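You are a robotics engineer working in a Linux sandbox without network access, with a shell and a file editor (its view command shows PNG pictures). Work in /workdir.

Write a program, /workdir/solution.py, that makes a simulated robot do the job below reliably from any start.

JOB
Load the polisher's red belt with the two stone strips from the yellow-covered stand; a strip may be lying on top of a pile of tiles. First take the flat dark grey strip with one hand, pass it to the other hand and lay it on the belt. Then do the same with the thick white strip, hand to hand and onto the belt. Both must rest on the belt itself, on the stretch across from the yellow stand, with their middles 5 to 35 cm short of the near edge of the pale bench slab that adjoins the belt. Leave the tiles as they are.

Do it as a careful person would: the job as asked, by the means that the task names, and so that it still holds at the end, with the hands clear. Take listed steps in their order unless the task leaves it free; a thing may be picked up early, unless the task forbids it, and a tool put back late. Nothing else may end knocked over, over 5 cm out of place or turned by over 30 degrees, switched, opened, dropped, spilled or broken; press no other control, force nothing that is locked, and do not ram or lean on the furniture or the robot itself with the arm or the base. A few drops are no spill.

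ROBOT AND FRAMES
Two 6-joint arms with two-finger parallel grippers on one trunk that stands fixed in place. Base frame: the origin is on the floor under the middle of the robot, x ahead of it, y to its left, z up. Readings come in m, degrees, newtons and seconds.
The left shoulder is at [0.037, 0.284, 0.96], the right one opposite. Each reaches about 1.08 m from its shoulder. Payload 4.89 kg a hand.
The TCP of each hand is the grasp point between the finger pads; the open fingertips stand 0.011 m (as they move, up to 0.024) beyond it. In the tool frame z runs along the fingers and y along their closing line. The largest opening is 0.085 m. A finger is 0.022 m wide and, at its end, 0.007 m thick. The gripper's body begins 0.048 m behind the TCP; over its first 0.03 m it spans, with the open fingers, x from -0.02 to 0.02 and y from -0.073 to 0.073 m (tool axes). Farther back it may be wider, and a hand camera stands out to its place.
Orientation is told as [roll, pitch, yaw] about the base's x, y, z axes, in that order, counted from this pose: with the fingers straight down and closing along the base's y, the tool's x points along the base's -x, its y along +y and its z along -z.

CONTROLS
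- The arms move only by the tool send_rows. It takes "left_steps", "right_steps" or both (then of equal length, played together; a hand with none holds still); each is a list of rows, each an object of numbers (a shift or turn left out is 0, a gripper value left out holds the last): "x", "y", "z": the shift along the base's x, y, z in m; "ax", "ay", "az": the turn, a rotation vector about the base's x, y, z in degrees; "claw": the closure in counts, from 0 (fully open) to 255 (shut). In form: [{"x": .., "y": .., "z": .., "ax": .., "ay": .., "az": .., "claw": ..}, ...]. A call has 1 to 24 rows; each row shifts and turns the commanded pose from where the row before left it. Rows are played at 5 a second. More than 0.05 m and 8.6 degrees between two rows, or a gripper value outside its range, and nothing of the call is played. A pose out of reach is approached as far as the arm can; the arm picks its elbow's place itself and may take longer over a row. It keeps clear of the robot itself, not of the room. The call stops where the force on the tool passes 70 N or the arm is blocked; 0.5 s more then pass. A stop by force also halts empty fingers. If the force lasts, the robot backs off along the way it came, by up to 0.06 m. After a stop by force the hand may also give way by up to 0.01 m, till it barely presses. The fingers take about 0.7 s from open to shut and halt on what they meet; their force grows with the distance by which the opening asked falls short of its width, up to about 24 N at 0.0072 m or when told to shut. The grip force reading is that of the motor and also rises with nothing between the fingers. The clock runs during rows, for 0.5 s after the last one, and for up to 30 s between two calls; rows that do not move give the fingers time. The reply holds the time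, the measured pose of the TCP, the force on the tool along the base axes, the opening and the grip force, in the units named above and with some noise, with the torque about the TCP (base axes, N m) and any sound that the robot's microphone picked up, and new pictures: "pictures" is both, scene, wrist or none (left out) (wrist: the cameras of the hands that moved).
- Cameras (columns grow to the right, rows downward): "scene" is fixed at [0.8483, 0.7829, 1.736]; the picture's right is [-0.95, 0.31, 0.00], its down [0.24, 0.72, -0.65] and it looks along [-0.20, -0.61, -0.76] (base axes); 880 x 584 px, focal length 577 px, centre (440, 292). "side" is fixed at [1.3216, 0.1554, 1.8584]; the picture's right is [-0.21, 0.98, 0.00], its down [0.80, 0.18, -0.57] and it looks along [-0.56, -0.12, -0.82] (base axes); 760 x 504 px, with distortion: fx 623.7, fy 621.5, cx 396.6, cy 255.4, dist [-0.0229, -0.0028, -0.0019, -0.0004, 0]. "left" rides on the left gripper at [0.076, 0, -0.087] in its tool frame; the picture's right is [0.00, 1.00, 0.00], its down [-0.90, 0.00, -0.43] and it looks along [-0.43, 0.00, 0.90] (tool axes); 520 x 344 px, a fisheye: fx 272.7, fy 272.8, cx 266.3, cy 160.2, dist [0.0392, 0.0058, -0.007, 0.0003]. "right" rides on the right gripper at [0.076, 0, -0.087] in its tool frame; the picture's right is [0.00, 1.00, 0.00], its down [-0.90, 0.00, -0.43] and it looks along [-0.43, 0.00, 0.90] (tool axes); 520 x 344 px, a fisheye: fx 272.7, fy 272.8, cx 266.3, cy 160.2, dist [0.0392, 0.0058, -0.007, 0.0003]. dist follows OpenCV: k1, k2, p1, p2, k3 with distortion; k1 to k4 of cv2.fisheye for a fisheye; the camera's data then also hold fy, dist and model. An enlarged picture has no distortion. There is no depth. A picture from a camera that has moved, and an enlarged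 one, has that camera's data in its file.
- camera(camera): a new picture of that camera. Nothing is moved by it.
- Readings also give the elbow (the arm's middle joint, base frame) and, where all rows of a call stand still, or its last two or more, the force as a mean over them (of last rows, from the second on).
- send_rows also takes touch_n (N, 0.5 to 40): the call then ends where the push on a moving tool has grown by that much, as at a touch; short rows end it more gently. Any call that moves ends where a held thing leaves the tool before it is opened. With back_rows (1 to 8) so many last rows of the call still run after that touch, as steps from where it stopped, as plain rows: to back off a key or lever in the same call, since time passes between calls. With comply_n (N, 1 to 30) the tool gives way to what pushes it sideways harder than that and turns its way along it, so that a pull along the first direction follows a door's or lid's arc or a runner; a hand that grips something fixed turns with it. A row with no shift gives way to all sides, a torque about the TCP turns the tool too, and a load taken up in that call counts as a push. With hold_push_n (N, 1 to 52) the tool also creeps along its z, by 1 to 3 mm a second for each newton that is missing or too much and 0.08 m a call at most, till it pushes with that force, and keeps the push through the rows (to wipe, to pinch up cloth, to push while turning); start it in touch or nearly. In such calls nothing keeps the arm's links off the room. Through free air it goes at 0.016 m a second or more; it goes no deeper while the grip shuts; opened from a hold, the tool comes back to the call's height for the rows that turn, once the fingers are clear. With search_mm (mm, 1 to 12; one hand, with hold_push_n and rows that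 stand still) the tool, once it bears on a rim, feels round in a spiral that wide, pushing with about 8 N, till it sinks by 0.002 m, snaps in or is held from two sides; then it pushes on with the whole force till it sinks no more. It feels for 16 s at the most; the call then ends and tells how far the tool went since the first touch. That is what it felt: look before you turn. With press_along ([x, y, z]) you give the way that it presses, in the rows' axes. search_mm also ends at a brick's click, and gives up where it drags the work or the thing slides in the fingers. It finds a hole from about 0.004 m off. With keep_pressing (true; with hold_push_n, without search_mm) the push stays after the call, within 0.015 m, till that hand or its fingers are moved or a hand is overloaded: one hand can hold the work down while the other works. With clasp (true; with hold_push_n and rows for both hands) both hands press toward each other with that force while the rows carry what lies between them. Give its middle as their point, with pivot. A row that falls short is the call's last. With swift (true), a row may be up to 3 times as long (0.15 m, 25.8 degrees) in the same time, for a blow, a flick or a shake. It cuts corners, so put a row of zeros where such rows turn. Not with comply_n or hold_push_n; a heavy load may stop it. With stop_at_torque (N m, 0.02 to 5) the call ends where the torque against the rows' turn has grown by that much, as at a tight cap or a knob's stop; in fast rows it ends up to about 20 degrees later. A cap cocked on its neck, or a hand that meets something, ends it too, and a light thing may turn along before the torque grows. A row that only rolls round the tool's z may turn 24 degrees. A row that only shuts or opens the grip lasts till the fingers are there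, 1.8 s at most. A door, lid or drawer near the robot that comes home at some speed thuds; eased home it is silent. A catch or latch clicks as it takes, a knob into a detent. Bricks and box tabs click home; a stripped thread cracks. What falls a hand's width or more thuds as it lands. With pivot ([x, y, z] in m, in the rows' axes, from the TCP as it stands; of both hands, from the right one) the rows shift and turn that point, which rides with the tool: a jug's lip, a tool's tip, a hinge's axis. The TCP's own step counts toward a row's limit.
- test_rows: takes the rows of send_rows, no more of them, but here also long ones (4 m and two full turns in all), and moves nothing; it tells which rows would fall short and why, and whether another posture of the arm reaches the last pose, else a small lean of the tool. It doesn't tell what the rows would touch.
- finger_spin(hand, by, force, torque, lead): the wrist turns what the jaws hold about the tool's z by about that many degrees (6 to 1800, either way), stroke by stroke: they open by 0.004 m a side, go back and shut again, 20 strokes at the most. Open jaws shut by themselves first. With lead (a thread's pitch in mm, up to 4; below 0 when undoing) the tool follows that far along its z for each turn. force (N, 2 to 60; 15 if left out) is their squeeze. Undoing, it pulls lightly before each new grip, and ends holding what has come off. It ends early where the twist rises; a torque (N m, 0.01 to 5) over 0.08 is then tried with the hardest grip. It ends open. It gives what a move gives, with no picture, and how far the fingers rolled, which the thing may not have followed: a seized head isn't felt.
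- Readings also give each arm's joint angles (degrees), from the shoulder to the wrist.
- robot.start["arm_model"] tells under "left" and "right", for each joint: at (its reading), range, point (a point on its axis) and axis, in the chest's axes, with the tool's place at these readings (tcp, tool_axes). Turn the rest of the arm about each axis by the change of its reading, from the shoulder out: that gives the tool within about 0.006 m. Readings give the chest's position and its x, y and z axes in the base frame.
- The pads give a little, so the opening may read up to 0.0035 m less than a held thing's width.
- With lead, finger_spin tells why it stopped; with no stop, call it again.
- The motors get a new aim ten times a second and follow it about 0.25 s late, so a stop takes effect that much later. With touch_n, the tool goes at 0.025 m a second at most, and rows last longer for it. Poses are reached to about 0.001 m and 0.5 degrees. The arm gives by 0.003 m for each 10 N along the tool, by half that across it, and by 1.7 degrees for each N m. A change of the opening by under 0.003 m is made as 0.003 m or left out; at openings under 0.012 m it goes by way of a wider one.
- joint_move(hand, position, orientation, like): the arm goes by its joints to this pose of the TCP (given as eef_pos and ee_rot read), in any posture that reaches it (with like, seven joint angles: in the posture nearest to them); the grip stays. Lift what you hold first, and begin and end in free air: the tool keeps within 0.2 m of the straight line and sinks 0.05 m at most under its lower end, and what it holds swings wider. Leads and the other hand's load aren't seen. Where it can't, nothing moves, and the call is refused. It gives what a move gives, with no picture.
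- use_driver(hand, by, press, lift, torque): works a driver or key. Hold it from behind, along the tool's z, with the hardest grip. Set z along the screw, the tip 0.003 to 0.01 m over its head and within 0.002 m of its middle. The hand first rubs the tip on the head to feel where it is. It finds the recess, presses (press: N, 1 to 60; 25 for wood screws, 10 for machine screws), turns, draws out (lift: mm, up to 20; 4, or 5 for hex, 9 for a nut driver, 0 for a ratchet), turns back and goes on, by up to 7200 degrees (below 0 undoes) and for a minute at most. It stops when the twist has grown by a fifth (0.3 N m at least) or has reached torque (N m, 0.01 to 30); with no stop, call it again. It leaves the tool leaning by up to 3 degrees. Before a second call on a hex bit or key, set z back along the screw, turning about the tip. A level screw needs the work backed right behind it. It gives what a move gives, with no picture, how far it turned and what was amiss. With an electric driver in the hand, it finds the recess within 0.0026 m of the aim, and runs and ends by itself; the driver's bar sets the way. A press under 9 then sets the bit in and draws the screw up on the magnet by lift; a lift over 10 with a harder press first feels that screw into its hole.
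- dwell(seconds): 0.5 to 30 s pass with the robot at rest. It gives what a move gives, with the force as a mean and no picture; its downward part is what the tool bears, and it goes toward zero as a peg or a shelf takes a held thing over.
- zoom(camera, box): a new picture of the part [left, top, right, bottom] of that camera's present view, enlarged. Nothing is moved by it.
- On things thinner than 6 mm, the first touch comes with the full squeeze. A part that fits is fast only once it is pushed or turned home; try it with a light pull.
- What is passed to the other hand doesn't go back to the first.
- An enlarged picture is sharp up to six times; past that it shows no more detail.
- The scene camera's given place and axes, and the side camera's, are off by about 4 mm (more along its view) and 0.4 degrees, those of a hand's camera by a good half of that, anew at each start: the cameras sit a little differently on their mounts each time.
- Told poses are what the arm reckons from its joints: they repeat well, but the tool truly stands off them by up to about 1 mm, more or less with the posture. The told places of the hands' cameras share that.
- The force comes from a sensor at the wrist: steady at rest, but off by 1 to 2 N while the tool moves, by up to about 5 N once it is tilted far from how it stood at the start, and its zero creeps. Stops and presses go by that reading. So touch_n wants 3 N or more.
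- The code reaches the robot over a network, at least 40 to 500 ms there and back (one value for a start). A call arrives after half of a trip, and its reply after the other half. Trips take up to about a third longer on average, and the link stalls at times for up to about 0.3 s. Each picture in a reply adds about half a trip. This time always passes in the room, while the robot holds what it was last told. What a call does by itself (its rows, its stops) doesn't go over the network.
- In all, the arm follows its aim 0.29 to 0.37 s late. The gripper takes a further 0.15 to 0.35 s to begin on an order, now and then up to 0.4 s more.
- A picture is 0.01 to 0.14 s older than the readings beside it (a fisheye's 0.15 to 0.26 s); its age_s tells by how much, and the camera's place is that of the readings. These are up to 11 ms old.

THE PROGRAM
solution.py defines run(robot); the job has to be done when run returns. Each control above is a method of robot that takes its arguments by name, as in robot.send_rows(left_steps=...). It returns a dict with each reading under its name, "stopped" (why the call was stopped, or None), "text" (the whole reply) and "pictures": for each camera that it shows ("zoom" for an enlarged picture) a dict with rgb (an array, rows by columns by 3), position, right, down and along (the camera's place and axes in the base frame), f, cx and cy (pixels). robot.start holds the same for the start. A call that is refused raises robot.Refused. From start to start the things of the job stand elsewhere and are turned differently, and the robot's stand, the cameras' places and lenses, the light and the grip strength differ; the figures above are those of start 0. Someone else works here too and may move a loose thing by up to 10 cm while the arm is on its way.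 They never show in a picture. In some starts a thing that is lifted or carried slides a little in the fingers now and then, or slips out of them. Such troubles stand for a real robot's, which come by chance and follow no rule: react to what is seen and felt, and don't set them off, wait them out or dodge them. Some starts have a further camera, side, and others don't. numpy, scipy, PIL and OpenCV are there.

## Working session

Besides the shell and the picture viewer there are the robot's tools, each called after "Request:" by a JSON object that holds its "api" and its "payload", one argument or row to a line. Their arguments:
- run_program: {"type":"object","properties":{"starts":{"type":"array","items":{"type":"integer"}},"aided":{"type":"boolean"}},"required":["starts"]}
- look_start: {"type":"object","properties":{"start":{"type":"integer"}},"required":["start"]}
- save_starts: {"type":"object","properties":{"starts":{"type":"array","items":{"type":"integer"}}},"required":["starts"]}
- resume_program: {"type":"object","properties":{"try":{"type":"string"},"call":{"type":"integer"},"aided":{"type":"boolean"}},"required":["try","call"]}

Start 0 reads:
t: 0.0
left_eef_pos: [0.5207, 0.2076, 1.1528]
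left_ee_rot: [0.0, 0.0, 0.0]
left_ft_force: [0.0, 0.0, 0.0]
left_moment: [0.0, 0.0, 0.0]
left_opening: 0.0852
left_finger_force: 0.1
left_joint angles: [9.5, -0.3, 0.0, 88.9, 88.5, 90.0, 9.5]
left_elbow: [0.0571, 0.4129, 1.385]
right_eef_pos: [0.5053, -0.2423, 1.1669]
right_ee_rot: [0.0, 0.0, 0.0]
right_ft_force: [0.0, 0.0, 0.0]
right_moment: [0.0, 0.0, 0.0]
right_opening: 0.0852
right_finger_force: 0.1
right_joint angles: [5.5, -4.1, 0.0, 90.5, 86.3, 90.0, 5.6]
right_elbow: [0.0289, -0.4162, 1.384]
chest position: [0.0002, 0.0001, 0.9599]
chest axes: [[1.0, -0.0002, 0.0], [0.0002, 1.0, 0.0], [0.0, 0.0, 1.0]]
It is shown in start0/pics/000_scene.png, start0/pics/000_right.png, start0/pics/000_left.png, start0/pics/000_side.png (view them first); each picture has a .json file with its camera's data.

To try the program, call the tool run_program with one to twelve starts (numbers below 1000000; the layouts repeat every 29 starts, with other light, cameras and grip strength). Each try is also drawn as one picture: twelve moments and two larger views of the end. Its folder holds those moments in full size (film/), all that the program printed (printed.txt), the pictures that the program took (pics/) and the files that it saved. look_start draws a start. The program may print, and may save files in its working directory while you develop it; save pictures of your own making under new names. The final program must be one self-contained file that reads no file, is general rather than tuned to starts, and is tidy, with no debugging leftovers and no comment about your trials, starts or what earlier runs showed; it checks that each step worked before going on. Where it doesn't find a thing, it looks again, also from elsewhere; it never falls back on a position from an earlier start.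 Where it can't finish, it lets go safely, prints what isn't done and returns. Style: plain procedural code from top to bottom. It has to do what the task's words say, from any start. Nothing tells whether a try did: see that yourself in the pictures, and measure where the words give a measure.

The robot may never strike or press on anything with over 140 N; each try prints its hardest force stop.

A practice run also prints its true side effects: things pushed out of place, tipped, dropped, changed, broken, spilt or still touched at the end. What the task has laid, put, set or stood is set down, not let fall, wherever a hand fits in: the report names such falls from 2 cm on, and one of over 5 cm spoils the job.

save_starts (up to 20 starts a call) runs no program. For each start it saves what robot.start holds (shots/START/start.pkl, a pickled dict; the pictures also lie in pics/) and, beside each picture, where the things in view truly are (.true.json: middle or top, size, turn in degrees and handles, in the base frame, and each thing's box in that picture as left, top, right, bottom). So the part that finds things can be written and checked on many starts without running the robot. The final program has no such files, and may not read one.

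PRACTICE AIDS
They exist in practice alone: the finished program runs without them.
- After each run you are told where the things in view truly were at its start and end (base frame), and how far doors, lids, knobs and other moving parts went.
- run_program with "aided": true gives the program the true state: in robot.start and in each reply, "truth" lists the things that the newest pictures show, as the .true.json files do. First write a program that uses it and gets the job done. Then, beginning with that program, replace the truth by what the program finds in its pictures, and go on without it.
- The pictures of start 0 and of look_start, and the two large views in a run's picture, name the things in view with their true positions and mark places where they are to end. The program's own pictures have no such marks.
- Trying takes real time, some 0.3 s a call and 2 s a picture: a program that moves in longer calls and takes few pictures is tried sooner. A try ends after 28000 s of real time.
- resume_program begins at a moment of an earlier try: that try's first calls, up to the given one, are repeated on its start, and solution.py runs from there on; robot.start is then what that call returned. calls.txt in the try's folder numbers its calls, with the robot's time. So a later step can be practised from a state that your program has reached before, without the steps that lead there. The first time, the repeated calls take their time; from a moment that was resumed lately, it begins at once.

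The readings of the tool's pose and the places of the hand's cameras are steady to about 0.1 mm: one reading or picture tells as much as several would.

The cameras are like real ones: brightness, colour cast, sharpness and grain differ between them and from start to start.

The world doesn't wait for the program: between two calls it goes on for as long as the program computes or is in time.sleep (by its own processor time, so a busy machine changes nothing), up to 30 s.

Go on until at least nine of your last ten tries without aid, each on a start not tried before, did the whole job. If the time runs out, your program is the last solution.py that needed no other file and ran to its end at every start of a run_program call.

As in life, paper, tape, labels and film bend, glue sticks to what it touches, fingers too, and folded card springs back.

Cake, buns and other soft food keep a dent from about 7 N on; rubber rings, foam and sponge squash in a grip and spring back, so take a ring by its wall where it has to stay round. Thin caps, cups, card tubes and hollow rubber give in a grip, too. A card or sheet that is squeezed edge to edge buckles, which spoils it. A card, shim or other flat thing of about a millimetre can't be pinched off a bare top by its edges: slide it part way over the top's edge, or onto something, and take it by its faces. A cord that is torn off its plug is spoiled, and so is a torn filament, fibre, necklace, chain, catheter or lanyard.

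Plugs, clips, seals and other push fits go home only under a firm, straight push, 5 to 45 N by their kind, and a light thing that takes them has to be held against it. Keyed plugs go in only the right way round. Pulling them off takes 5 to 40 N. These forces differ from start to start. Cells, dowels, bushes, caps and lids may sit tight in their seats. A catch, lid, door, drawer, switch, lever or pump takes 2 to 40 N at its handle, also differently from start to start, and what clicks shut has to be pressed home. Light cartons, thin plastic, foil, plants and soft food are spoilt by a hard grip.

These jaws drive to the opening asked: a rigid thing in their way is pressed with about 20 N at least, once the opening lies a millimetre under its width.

```bash
cd /workdir; ls -laR . | head -50; cat start0/pics/*.json; nproc; free -g; python3 -c "import cv2, scipy, numpy; print(cv2.__version__, scipy.__version__, numpy.__version__)"; pip list 2>/dev/null
```

```text
.:
total 16
drwxr-xr-x  4 agent agent 4096 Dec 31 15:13 .
drwxr-xr-x 22 root  root  4096 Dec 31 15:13 ..
drwxr-xr-x  2 agent agent 4096 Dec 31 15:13 pics
drwxr-xr-x  3 agent agent 4096 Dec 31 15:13 start0

./pics:
total 8
drwxr-xr-x 2 agent agent 4096 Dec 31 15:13 .
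drwxr-xr-x 4 agent agent 4096 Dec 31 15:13 ..

./start0:
total 12
drwxr-xr-x 3 agent agent 4096 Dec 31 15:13 .
drwxr-xr-x 4 agent agent 4096 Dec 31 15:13 ..
drwxr-xr-x 2 agent agent 4096 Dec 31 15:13 pics

./start0/pics:
total 1824
drwxr-xr-x 2 agent agent   4096 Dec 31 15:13 .
drwxr-xr-x 3 agent agent   4096 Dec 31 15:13 ..
-rw-r--r-- 1 agent agent    269 Jan  1  1970 000_left.json
-rw-r--r-- 1 agent agent 235343 Jan  1  1970 000_left.png
-rw-r--r-- 1 agent agent    268 Jan  1  1970 000_right.json
-rw-r--r-- 1 agent agent 252910 Jan  1  1970 000_right.png
-rw-r--r-- 1 agent agent    194 Jan  1  1970 000_scene.json
-rw-r--r-- 1 agent agent 812728 Jan  1  1970 000_scene.png
-rw-r--r-- 1 agent agent    279 Jan  1  1970 000_side.json
-rw-r--r-- 1 agent agent 534680 Jan  1  1970 000_side.png
{"position": [0.445, 0.2077, 1.2402], "right": [-0.0006, 1.0, 0.0007], "down": [0.9034, 0.0002, 0.4289], "along": [0.4289, 0.0009, -0.9034], "f": 272.7, "cx": 266.3, "cy": 160.2, "fy": 272.8, "dist": [0.0392, 0.0058, -0.007, 0.0003], "model": "fisheye", "age_s": 0.246}{"position": [0.4297, -0.2422, 1.2539], "right": [0.0008, 1.0, 0.0006], "down": [0.903, -0.001, 0.4297], "along": [0.4297, 0.0001, -0.903], "f": 272.7, "cx": 266.3, "cy": 160.2, "fy": 272.8, "dist": [0.0392, 0.0058, -0.007, 0.0003], "model": "fisheye", "age_s": 0.188}{"position": [0.8483, 0.7829, 1.736], "right": [-0.9501, 0.3121, 0.0], "down": [0.2379, 0.7242, -0.6473], "along": [-0.202, -0.615, -0.7622], "f": 576.8, "cx": 440.0, "cy": 292.0, "age_s": 0.02}{"position": [1.3216, 0.1554, 1.8584], "right": [-0.2143, 0.9768, 0.0], "down": [0.8023, 0.1761, -0.5703], "along": [-0.5571, -0.1222, -0.8214], "f": 623.7, "cx": 396.6, "cy": 255.4, "fy": 621.5, "dist": [-0.0229, -0.0028, -0.0019, -0.0004, 0], "model": "radial", "age_s":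 0.041}2
               total        used        free      shared  buff/cache   available
Mem:               3           0           3           0           0           3
Swap:              0           0           0
4.12.0 1.16.1 2.3.5
```

View /workdir/start0/pics/000_scene.png

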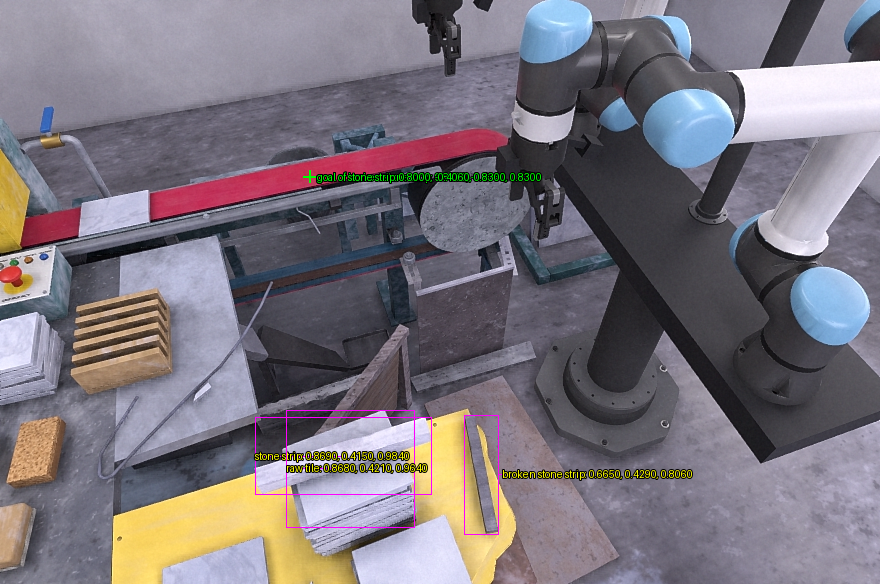

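View /workdir/start0/pics/000_side.png

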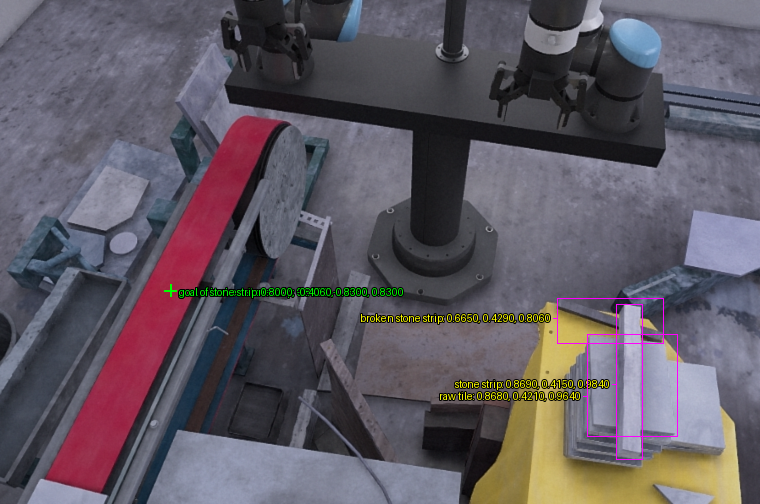

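View /workdir/start0/pics/000_left.png

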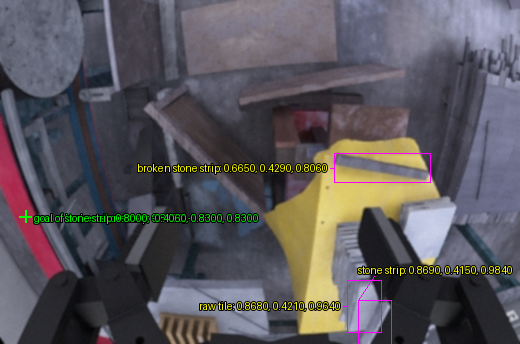

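View /workdir/start0/pics/000_right.png

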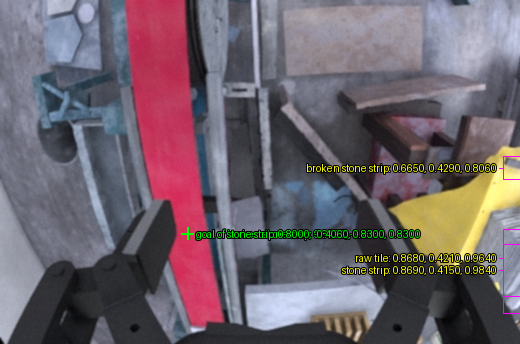

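Request:
{"api": "save_starts", "payload": {
  "starts": [0,1,2,3,4,5,6,7,8,9,10,11,12,13,14,15,16,17,18,19]
}}

```text
shots/0: start.pkl, pics/000_scene.true.json, pics/000_right.true.json, pics/000_left.true.json, pics/000_side.true.json
shots/1: start.pkl, pics/000_scene.true.json, pics/000_right.true.json, pics/000_left.true.json, pics/000_side.true.json
shots/2: start.pkl, pics/000_scene.true.json, pics/000_right.true.json, pics/000_left.true.json, pics/000_side.true.json
shots/3: start.pkl, pics/000_scene.true.json, pics/000_right.true.json, pics/000_left.true.json, pics/000_side.true.json
shots/4: start.pkl, pics/000_scene.true.json, pics/000_right.true.json, pics/000_left.true.json, pics/000_side.true.json
shots/5: start.pkl, pics/000_scene.true.json, pics/000_right.true.json, pics/000_left.true.json, pics/000_side.true.json
shots/6: start.pkl, pics/000_scene.true.json, pics/000_right.true.json, pics/000_left.true.json, pics/000_side.true.json
shots/7: start.pkl, pics/000_scene.true.json, pics/000_right.true.json, pics/000_left.true.json, pics/000_side.true.json
shots/8: start.pkl, pics/000_scene.true.json, pics/000_right.true.json, pics/000_left.true.json, pics/000_side.true.json
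shots/9: start.pkl, pics/000_scene.true.json, pics/000_right.true.json, pics/000_left.true.json, pics/000_side.true.json
shots/10: start.pkl, pics/000_scene.true.json, pics/000_right.true.json, pics/000_left.true.json, pics/000_side.true.json
shots/11: start.pkl, pics/000_scene.true.json, pics/000_right.true.json, pics/000_left.true.json, pics/000_side.true.json
shots/12: start.pkl, pics/000_scene.true.json, pics/000_right.true.json, pics/000_left.true.json, pics/000_side.true.json
shots/13: start.pkl, pics/000_scene.true.json, pics/000_right.true.json, pics/000_left.true.json, pics/000_side.true.json
shots/14: start.pkl, pics/000_scene.true.json, pics/000_right.true.json, pics/000_left.true.json, pics/000_side.true.json
shots/15: start.pkl, pics/000_scene.true.json, pics/000_right.true.json, pics/000_left.true.json, pics/000_side.true.json
shots/16: start.pkl, pics/000_scene.true.json, pics/000_right.true.json, pics/000_left.true.json, pics/000_side.true.json
shots/17: start.pkl, pics/000_scene.true.json, pics/000_right.true.json, pics/000_left.true.json, pics/000_side.true.json
shots/18: start.pkl, pics/000_scene.true.json, pics/000_right.true.json, pics/000_left.true.json, pics/000_side.true.json
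shots/19: start.pkl, pics/000_scene.true.json, pics/000_right.true.json, pics/000_left.true.json, pics/000_side.true.json
```

Request:
{"api": "save_starts", "payload": {
  "starts": [20,21,22,23,24,25,26,27,28,29,30,31,32,33,34,35,36,37,38,39]
}}

```text
shots/20: start.pkl, pics/000_scene.true.json, pics/000_right.true.json, pics/000_left.true.json, pics/000_side.true.json
shots/21: start.pkl, pics/000_scene.true.json, pics/000_right.true.json, pics/000_left.true.json, pics/000_side.true.json
shots/22: start.pkl, pics/000_scene.true.json, pics/000_right.true.json, pics/000_left.true.json, pics/000_side.true.json
shots/23: start.pkl, pics/000_scene.true.json, pics/000_right.true.json, pics/000_left.true.json, pics/000_side.true.json
shots/24: start.pkl, pics/000_scene.true.json, pics/000_right.true.json, pics/000_left.true.json, pics/000_side.true.json
shots/25: start.pkl, pics/000_scene.true.json, pics/000_right.true.json, pics/000_left.true.json, pics/000_side.true.json
shots/26: start.pkl, pics/000_scene.true.json, pics/000_right.true.json, pics/000_left.true.json, pics/000_side.true.json
shots/27: start.pkl, pics/000_scene.true.json, pics/000_right.true.json, pics/000_left.true.json, pics/000_side.true.json
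shots/28: start.pkl, pics/000_scene.true.json, pics/000_right.true.json, pics/000_left.true.json, pics/000_side.true.json
shots/29: start.pkl, pics/000_scene.true.json, pics/000_right.true.json, pics/000_left.true.json, pics/000_side.true.json
shots/30: start.pkl, pics/000_scene.true.json, pics/000_right.true.json, pics/000_left.true.json, pics/000_side.true.json
shots/31: start.pkl, pics/000_scene.true.json, pics/000_right.true.json, pics/000_left.true.json, pics/000_side.true.json
shots/32: start.pkl, pics/000_scene.true.json, pics/000_right.true.json, pics/000_left.true.json, pics/000_side.true.json
shots/33: start.pkl, pics/000_scene.true.json, pics/000_right.true.json, pics/000_left.true.json, pics/000_side.true.json
shots/34: start.pkl, pics/000_scene.true.json, pics/000_right.true.json, pics/000_left.true.json, pics/000_side.true.json
shots/35: start.pkl, pics/000_scene.true.json, pics/000_right.true.json, pics/000_left.true.json, pics/000_side.true.json
shots/36: start.pkl, pics/000_scene.true.json, pics/000_right.true.json, pics/000_left.true.json, pics/000_side.true.json
shots/37: start.pkl, pics/000_scene.true.json, pics/000_right.true.json, pics/000_left.true.json, pics/000_side.true.json
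shots/38: start.pkl, pics/000_scene.true.json, pics/000_right.true.json, pics/000_left.true.json, pics/000_side.true.json
shots/39: start.pkl, pics/000_scene.true.json, pics/000_right.true.json, pics/000_left.true.json, pics/000_side.true.json
```

```bash
cd /workdir; ls shots/0 shots/0/pics; cat shots/0/pics/*.true.json; python3 -c "
import pickle
d=pickle.load(open('shots/0/start.pkl','rb'))
for k,v in d.items():
    if k=='pictures':
        for c,p in v.items(): print(c,{a:(b if a!='rgb' else b.shape) for a,b in p.items()})
    else: print(k,repr(v))
"
```

```text
shots/0:
pics
start.pkl

shots/0/pics:
000_left.json
000_left.png
000_left.true.json
000_right.json
000_right.png
000_right.true.json
000_scene.json
000_scene.png
000_scene.true.json
000_side.json
000_side.png
000_side.true.json
{"time_s": 0.0, "things": [{"name": "broken stone strip", "centre": [0.665, 0.429, 0.806], "size": [0.201, 0.02, 0.012], "yaw": -101.0, "tilt": 0, "foot_top_z": [0.8, 0.812], "box": [334, 153, 430, 182]}, {"name": "start of the belt", "top": [0.8, -0.406, 0.83], "size": [0.13, 0.34], "yaw": -90.0}, {"name": "stone strip", "centre": [0.869, 0.415, 0.984], "size": [0.239, 0.026, 0.03], "yaw": 0.0, "tilt": 0, "foot_top_z": [0.969, 0.999], "box": [358, 300, 391, 353]}, {"name": "raw tile", "centre": [0.868, 0.421, 0.964], "size": [0.12, 0.15, 0.01], "yaw": -85.0, "tilt": 0, "foot_top_z": [0.959, 0.969], "box": [347, 280, 381, 332]}]}{"time_s": 0.0, "things": [{"name": "broken stone strip", "centre": [0.665, 0.429, 0.806], "size": [0.201, 0.02, 0.012], "yaw": -101.0, "tilt": 0, "foot_top_z": [0.8, 0.812], "box": [503, 156, 547, 179]}, {"name": "start of the belt", "top": [0.8, -0.406, 0.83], "size": [0.13, 0.34], "yaw": -90.0}, {"name": "stone strip", "centre": [0.869, 0.415, 0.984], "size":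 [0.239, 0.026, 0.03], "yaw": 0.0, "tilt": 0, "foot_top_z": [0.969, 0.999], "box": [503, 229, 566, 313]}, {"name": "raw tile", "centre": [0.868, 0.421, 0.964], "size": [0.12, 0.15, 0.01], "yaw": -85.0, "tilt": 0, "foot_top_z": [0.959, 0.969], "box": [503, 244, 545, 296]}]}{"time_s": 0.0, "things": [{"name": "broken stone strip", "centre": [0.665, 0.429, 0.806], "size": [0.201, 0.02, 0.012], "yaw": -101.0, "tilt": 0, "foot_top_z": [0.8, 0.812], "box": [464, 415, 498, 534]}, {"name": "start of the belt", "top": [0.8, -0.406, 0.83], "size": [0.13, 0.34], "yaw": -90.0}, {"name": "stone strip", "centre": [0.869, 0.415, 0.984], "size": [0.239, 0.026, 0.03], "yaw": 0.0, "tilt": 0, "foot_top_z": [0.969, 0.999], "box": [255, 417, 431, 494]}, {"name": "raw tile", "centre": [0.868, 0.421, 0.964], "size": [0.12, 0.15, 0.01], "yaw": -85.0, "tilt": 0, "foot_top_z": [0.959, 0.969], "box": [286, 410, 414, 527]}]}{"time_s": 0.0, "things": [{"name": "broken stone strip", "centre": [0.665, 0.429, 0.806], "size": [0.201, 0.02, 0.012], "yaw": -101.0, "tilt": 0, "foot_top_z": [0.8, 0.812], "box": [557, 298, 663, 343]}, {"name": "start of the belt", "top": [0.8, -0.406, 0.83], "size": [0.13, 0.34], "yaw": -90.0}, {"name": "stone strip", "centre": [0.869, 0.415, 0.984], "size": [0.239, 0.026, 0.03], "yaw": 0.0, "tilt": 0, "foot_top_z": [0.969, 0.999], "box": [616, 304, 642, 459]}, {"name": "raw tile", "centre": [0.868, 0.421, 0.964], "size": [0.12, 0.15, 0.01], "yaw": -85.0, "tilt": 0, "foot_top_z": [0.959, 0.969], "box": [587, 334, 677, 436]}]}stopped None
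text 't: 0.0\nleft_eef_pos: [0.5207, 0.2076, 1.1528]\nleft_ee_rot: [0.0, 0.0, 0.0]\nleft_ft_force: [0.0, 0.0, 0.0]\nleft_moment: [0.0, 0.0, 0.0]\nleft_opening: 0.0852\nleft_finger_force: 0.1\nleft_joint angles: [9.5, -0.3, 0.0, 88.9, 88.5, 90.0, 9.5]\nleft_elbow: [0.0571, 0.4129, 1.385]\nright_eef_pos: [0.5053, -0.2423, 1.1669]\nright_ee_rot: [0.0, 0.0, 0.0]\nright_ft_force: [0.0, 0.0, 0.0]\nright_moment: [0.0, 0.0, 0.0]\nright_opening: 0.0852\nright_finger_force: 0.1\nright_joint angles: [5.5, -4.1, 0.0, 90.5, 86.3, 90.0, 5.6]\nright_elbow: [0.0289, -0.4162, 1.384]\nchest position: [0.0002, 0.0001, 0.9599]\nchest axes: [[1.0, -0.0002, 0.0], [0.0002, 1.0, 0.0], [0.0, 0.0, 1.0]]'
t 0.0
left_eef_pos [0.5207, 0.2076, 1.1528]
left_ee_rot [0.0, 0.0, 0.0]
left_ft_force [0.0, 0.0, 0.0]
left_moment [0.0, 0.0, 0.0]
left_opening 0.0852
left_finger_force 0.1
left_joint angles [9.5, -0.3, 0.0, 88.9, 88.5, 90.0, 9.5]
left_elbow [0.0571, 0.4129, 1.385]
right_eef_pos [0.5053, -0.2423, 1.1669]
right_ee_rot [0.0, 0.0, 0.0]
right_ft_force [0.0, 0.0, 0.0]
right_moment [0.0, 0.0, 0.0]
right_opening 0.0852
right_finger_force 0.1
right_joint angles [5.5, -4.1, 0.0, 90.5, 86.3, 90.0, 5.6]
right_elbow [0.0289, -0.4162, 1.384]
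chest position [0.0002, 0.0001, 0.9599]
chest axes [[1.0, -0.0002, 0.0], [0.0002, 1.0, 0.0], [0.0, 0.0, 1.0]]
scene {'position': array([0.8483, 0.7829, 1.736 ]), 'right': array([-0.9501,  0.3121,  0.    ]), 'down': array([ 0.2379,  0.7242, -0.6473]), 'along': array([-0.202 , -0.615 , -0.7622]), 'f': 576.8, 'cx': 440.0, 'cy': 292.0, 'age_s': 0.02, 'rgb': (584, 880, 3)}
right {'position': array([ 0.4297, -0.2422,  1.2539]), 'right': array([8.e-04, 1.e+00, 6.e-04]), 'down': array([ 0.903 , -0.001 ,  0.4297]), 'along': array([ 4.297e-01,  1.000e-04, -9.030e-01]), 'f': 272.7, 'cx': 266.3, 'cy': 160.2, 'fy': 272.8, 'dist': array([ 0.0392,  0.0058, -0.007 ,  0.0003]), 'model': 'fisheye', 'age_s': 0.188, 'rgb': (344, 520, 3)}
left {'position': array([0.445 , 0.2077, 1.2402]), 'right': array([-6.e-04,  1.e+00,  7.e-04]), 'down': array([9.034e-01, 2.000e-04, 4.289e-01]), 'along': array([ 4.289e-01,  9.000e-04, -9.034e-01]), 'f': 272.7, 'cx': 266.3, 'cy': 160.2, 'fy': 272.8, 'dist': array([ 0.0392,  0.0058, -0.007 ,  0.0003]), 'model': 'fisheye', 'age_s': 0.246, 'rgb': (344, 520, 3)}
side {'position': array([1.3216, 0.1554, 1.8584]), 'right': array([-0.2143,  0.9768,  0.    ]), 'down': array([ 0.8023,  0.1761, -0.5703]), 'along': array([-0.5571, -0.1222, -0.8214]), 'f': 623.7, 'cx': 396.6, 'cy': 255.4, 'fy': 621.5, 'dist': array([-0.0229, -0.0028, -0.0019, -0.0004,  0.    ]), 'model': 'radial', 'age_s': 0.041, 'rgb': (504, 760, 3)}
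arm_model {'left': {'at': [9.45, -0.31, 0.0, 88.86, 88.5, 90.01, 9.49], 'range': [[-170.0, 170.0], [-95.0, 112.0], [0.0, 0.0], [2.0, 164.0], [-66.0, 273.0], [-170.0, 170.0], [-175.0, 175.0]], 'point': [[0.06, 0.42, 0.0], [0.0373, 0.2839, 0.0], [0.0373, 0.2839, 0.0], [0.0566, 0.4135, 0.425], [0.4431, 0.3491, 0.4349], [0.4223, 0.2238, 0.4349], [0.5208, 0.2074, 0.3349]], 'axis': [[0.0, 0.0, -1.0], [0.1642, 0.9864, 0.0], [0.0, 0.0, 0.0], [0.1642, 0.9864, 0.0], [-0.1642, -0.9864, 0.0], [0.9864, -0.1642, -0.0007], [0.0007, -0.0002, 1.0]], 'slides': [False, False, False, False, False, False, False], 'tcp': [0.5207, 0.2075, 0.1928], 'tool_axes': [[-1.0, -0.0007, 0.0007], [-0.0007, 1.0, 0.0002], [-0.0007, 0.0002, -1.0]]}, 'right': {'at': [5.54, -4.15, 0.0, 90.46, 86.33, 90.0, 5.57], 'range': [[-170.0, 170.0], [-95.0, 112.0], [0.0, 0.0], [2.0, 164.0], [-66.0, 273.0], [-170.0, 170.0], [-175.0, 175.0]], 'point': [[0.06, -0.42, 0.0], [0.0467, -0.2826, 0.0], [0.0467, -0.2826, 0.0], [0.0287, -0.416, 0.4239], [0.4181, -0.3782, 0.4491], [0.4058, -0.2518, 0.4491], [0.5054, -0.2422, 0.3491]], 'axis': [[0.0, 0.0, 1.0], [-0.0965, 0.9953, 0.0], [0.0, 0.0, 0.0], [-0.0965, 0.9953, 0.0], [0.0965, -0.9953, 0.0], [-0.9953, -0.0965, -0.0003], [0.0003, 0.0001, -1.0]], 'slides': [False, False, False, False, False, False, False], 'tcp': [0.5054, -0.2422, 0.2071], 'tool_axes': [[-1.0, 0.0005, -0.0003], [0.0005, 1.0, 0.0001], [0.0003, 0.0001, -1.0]]}}
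```

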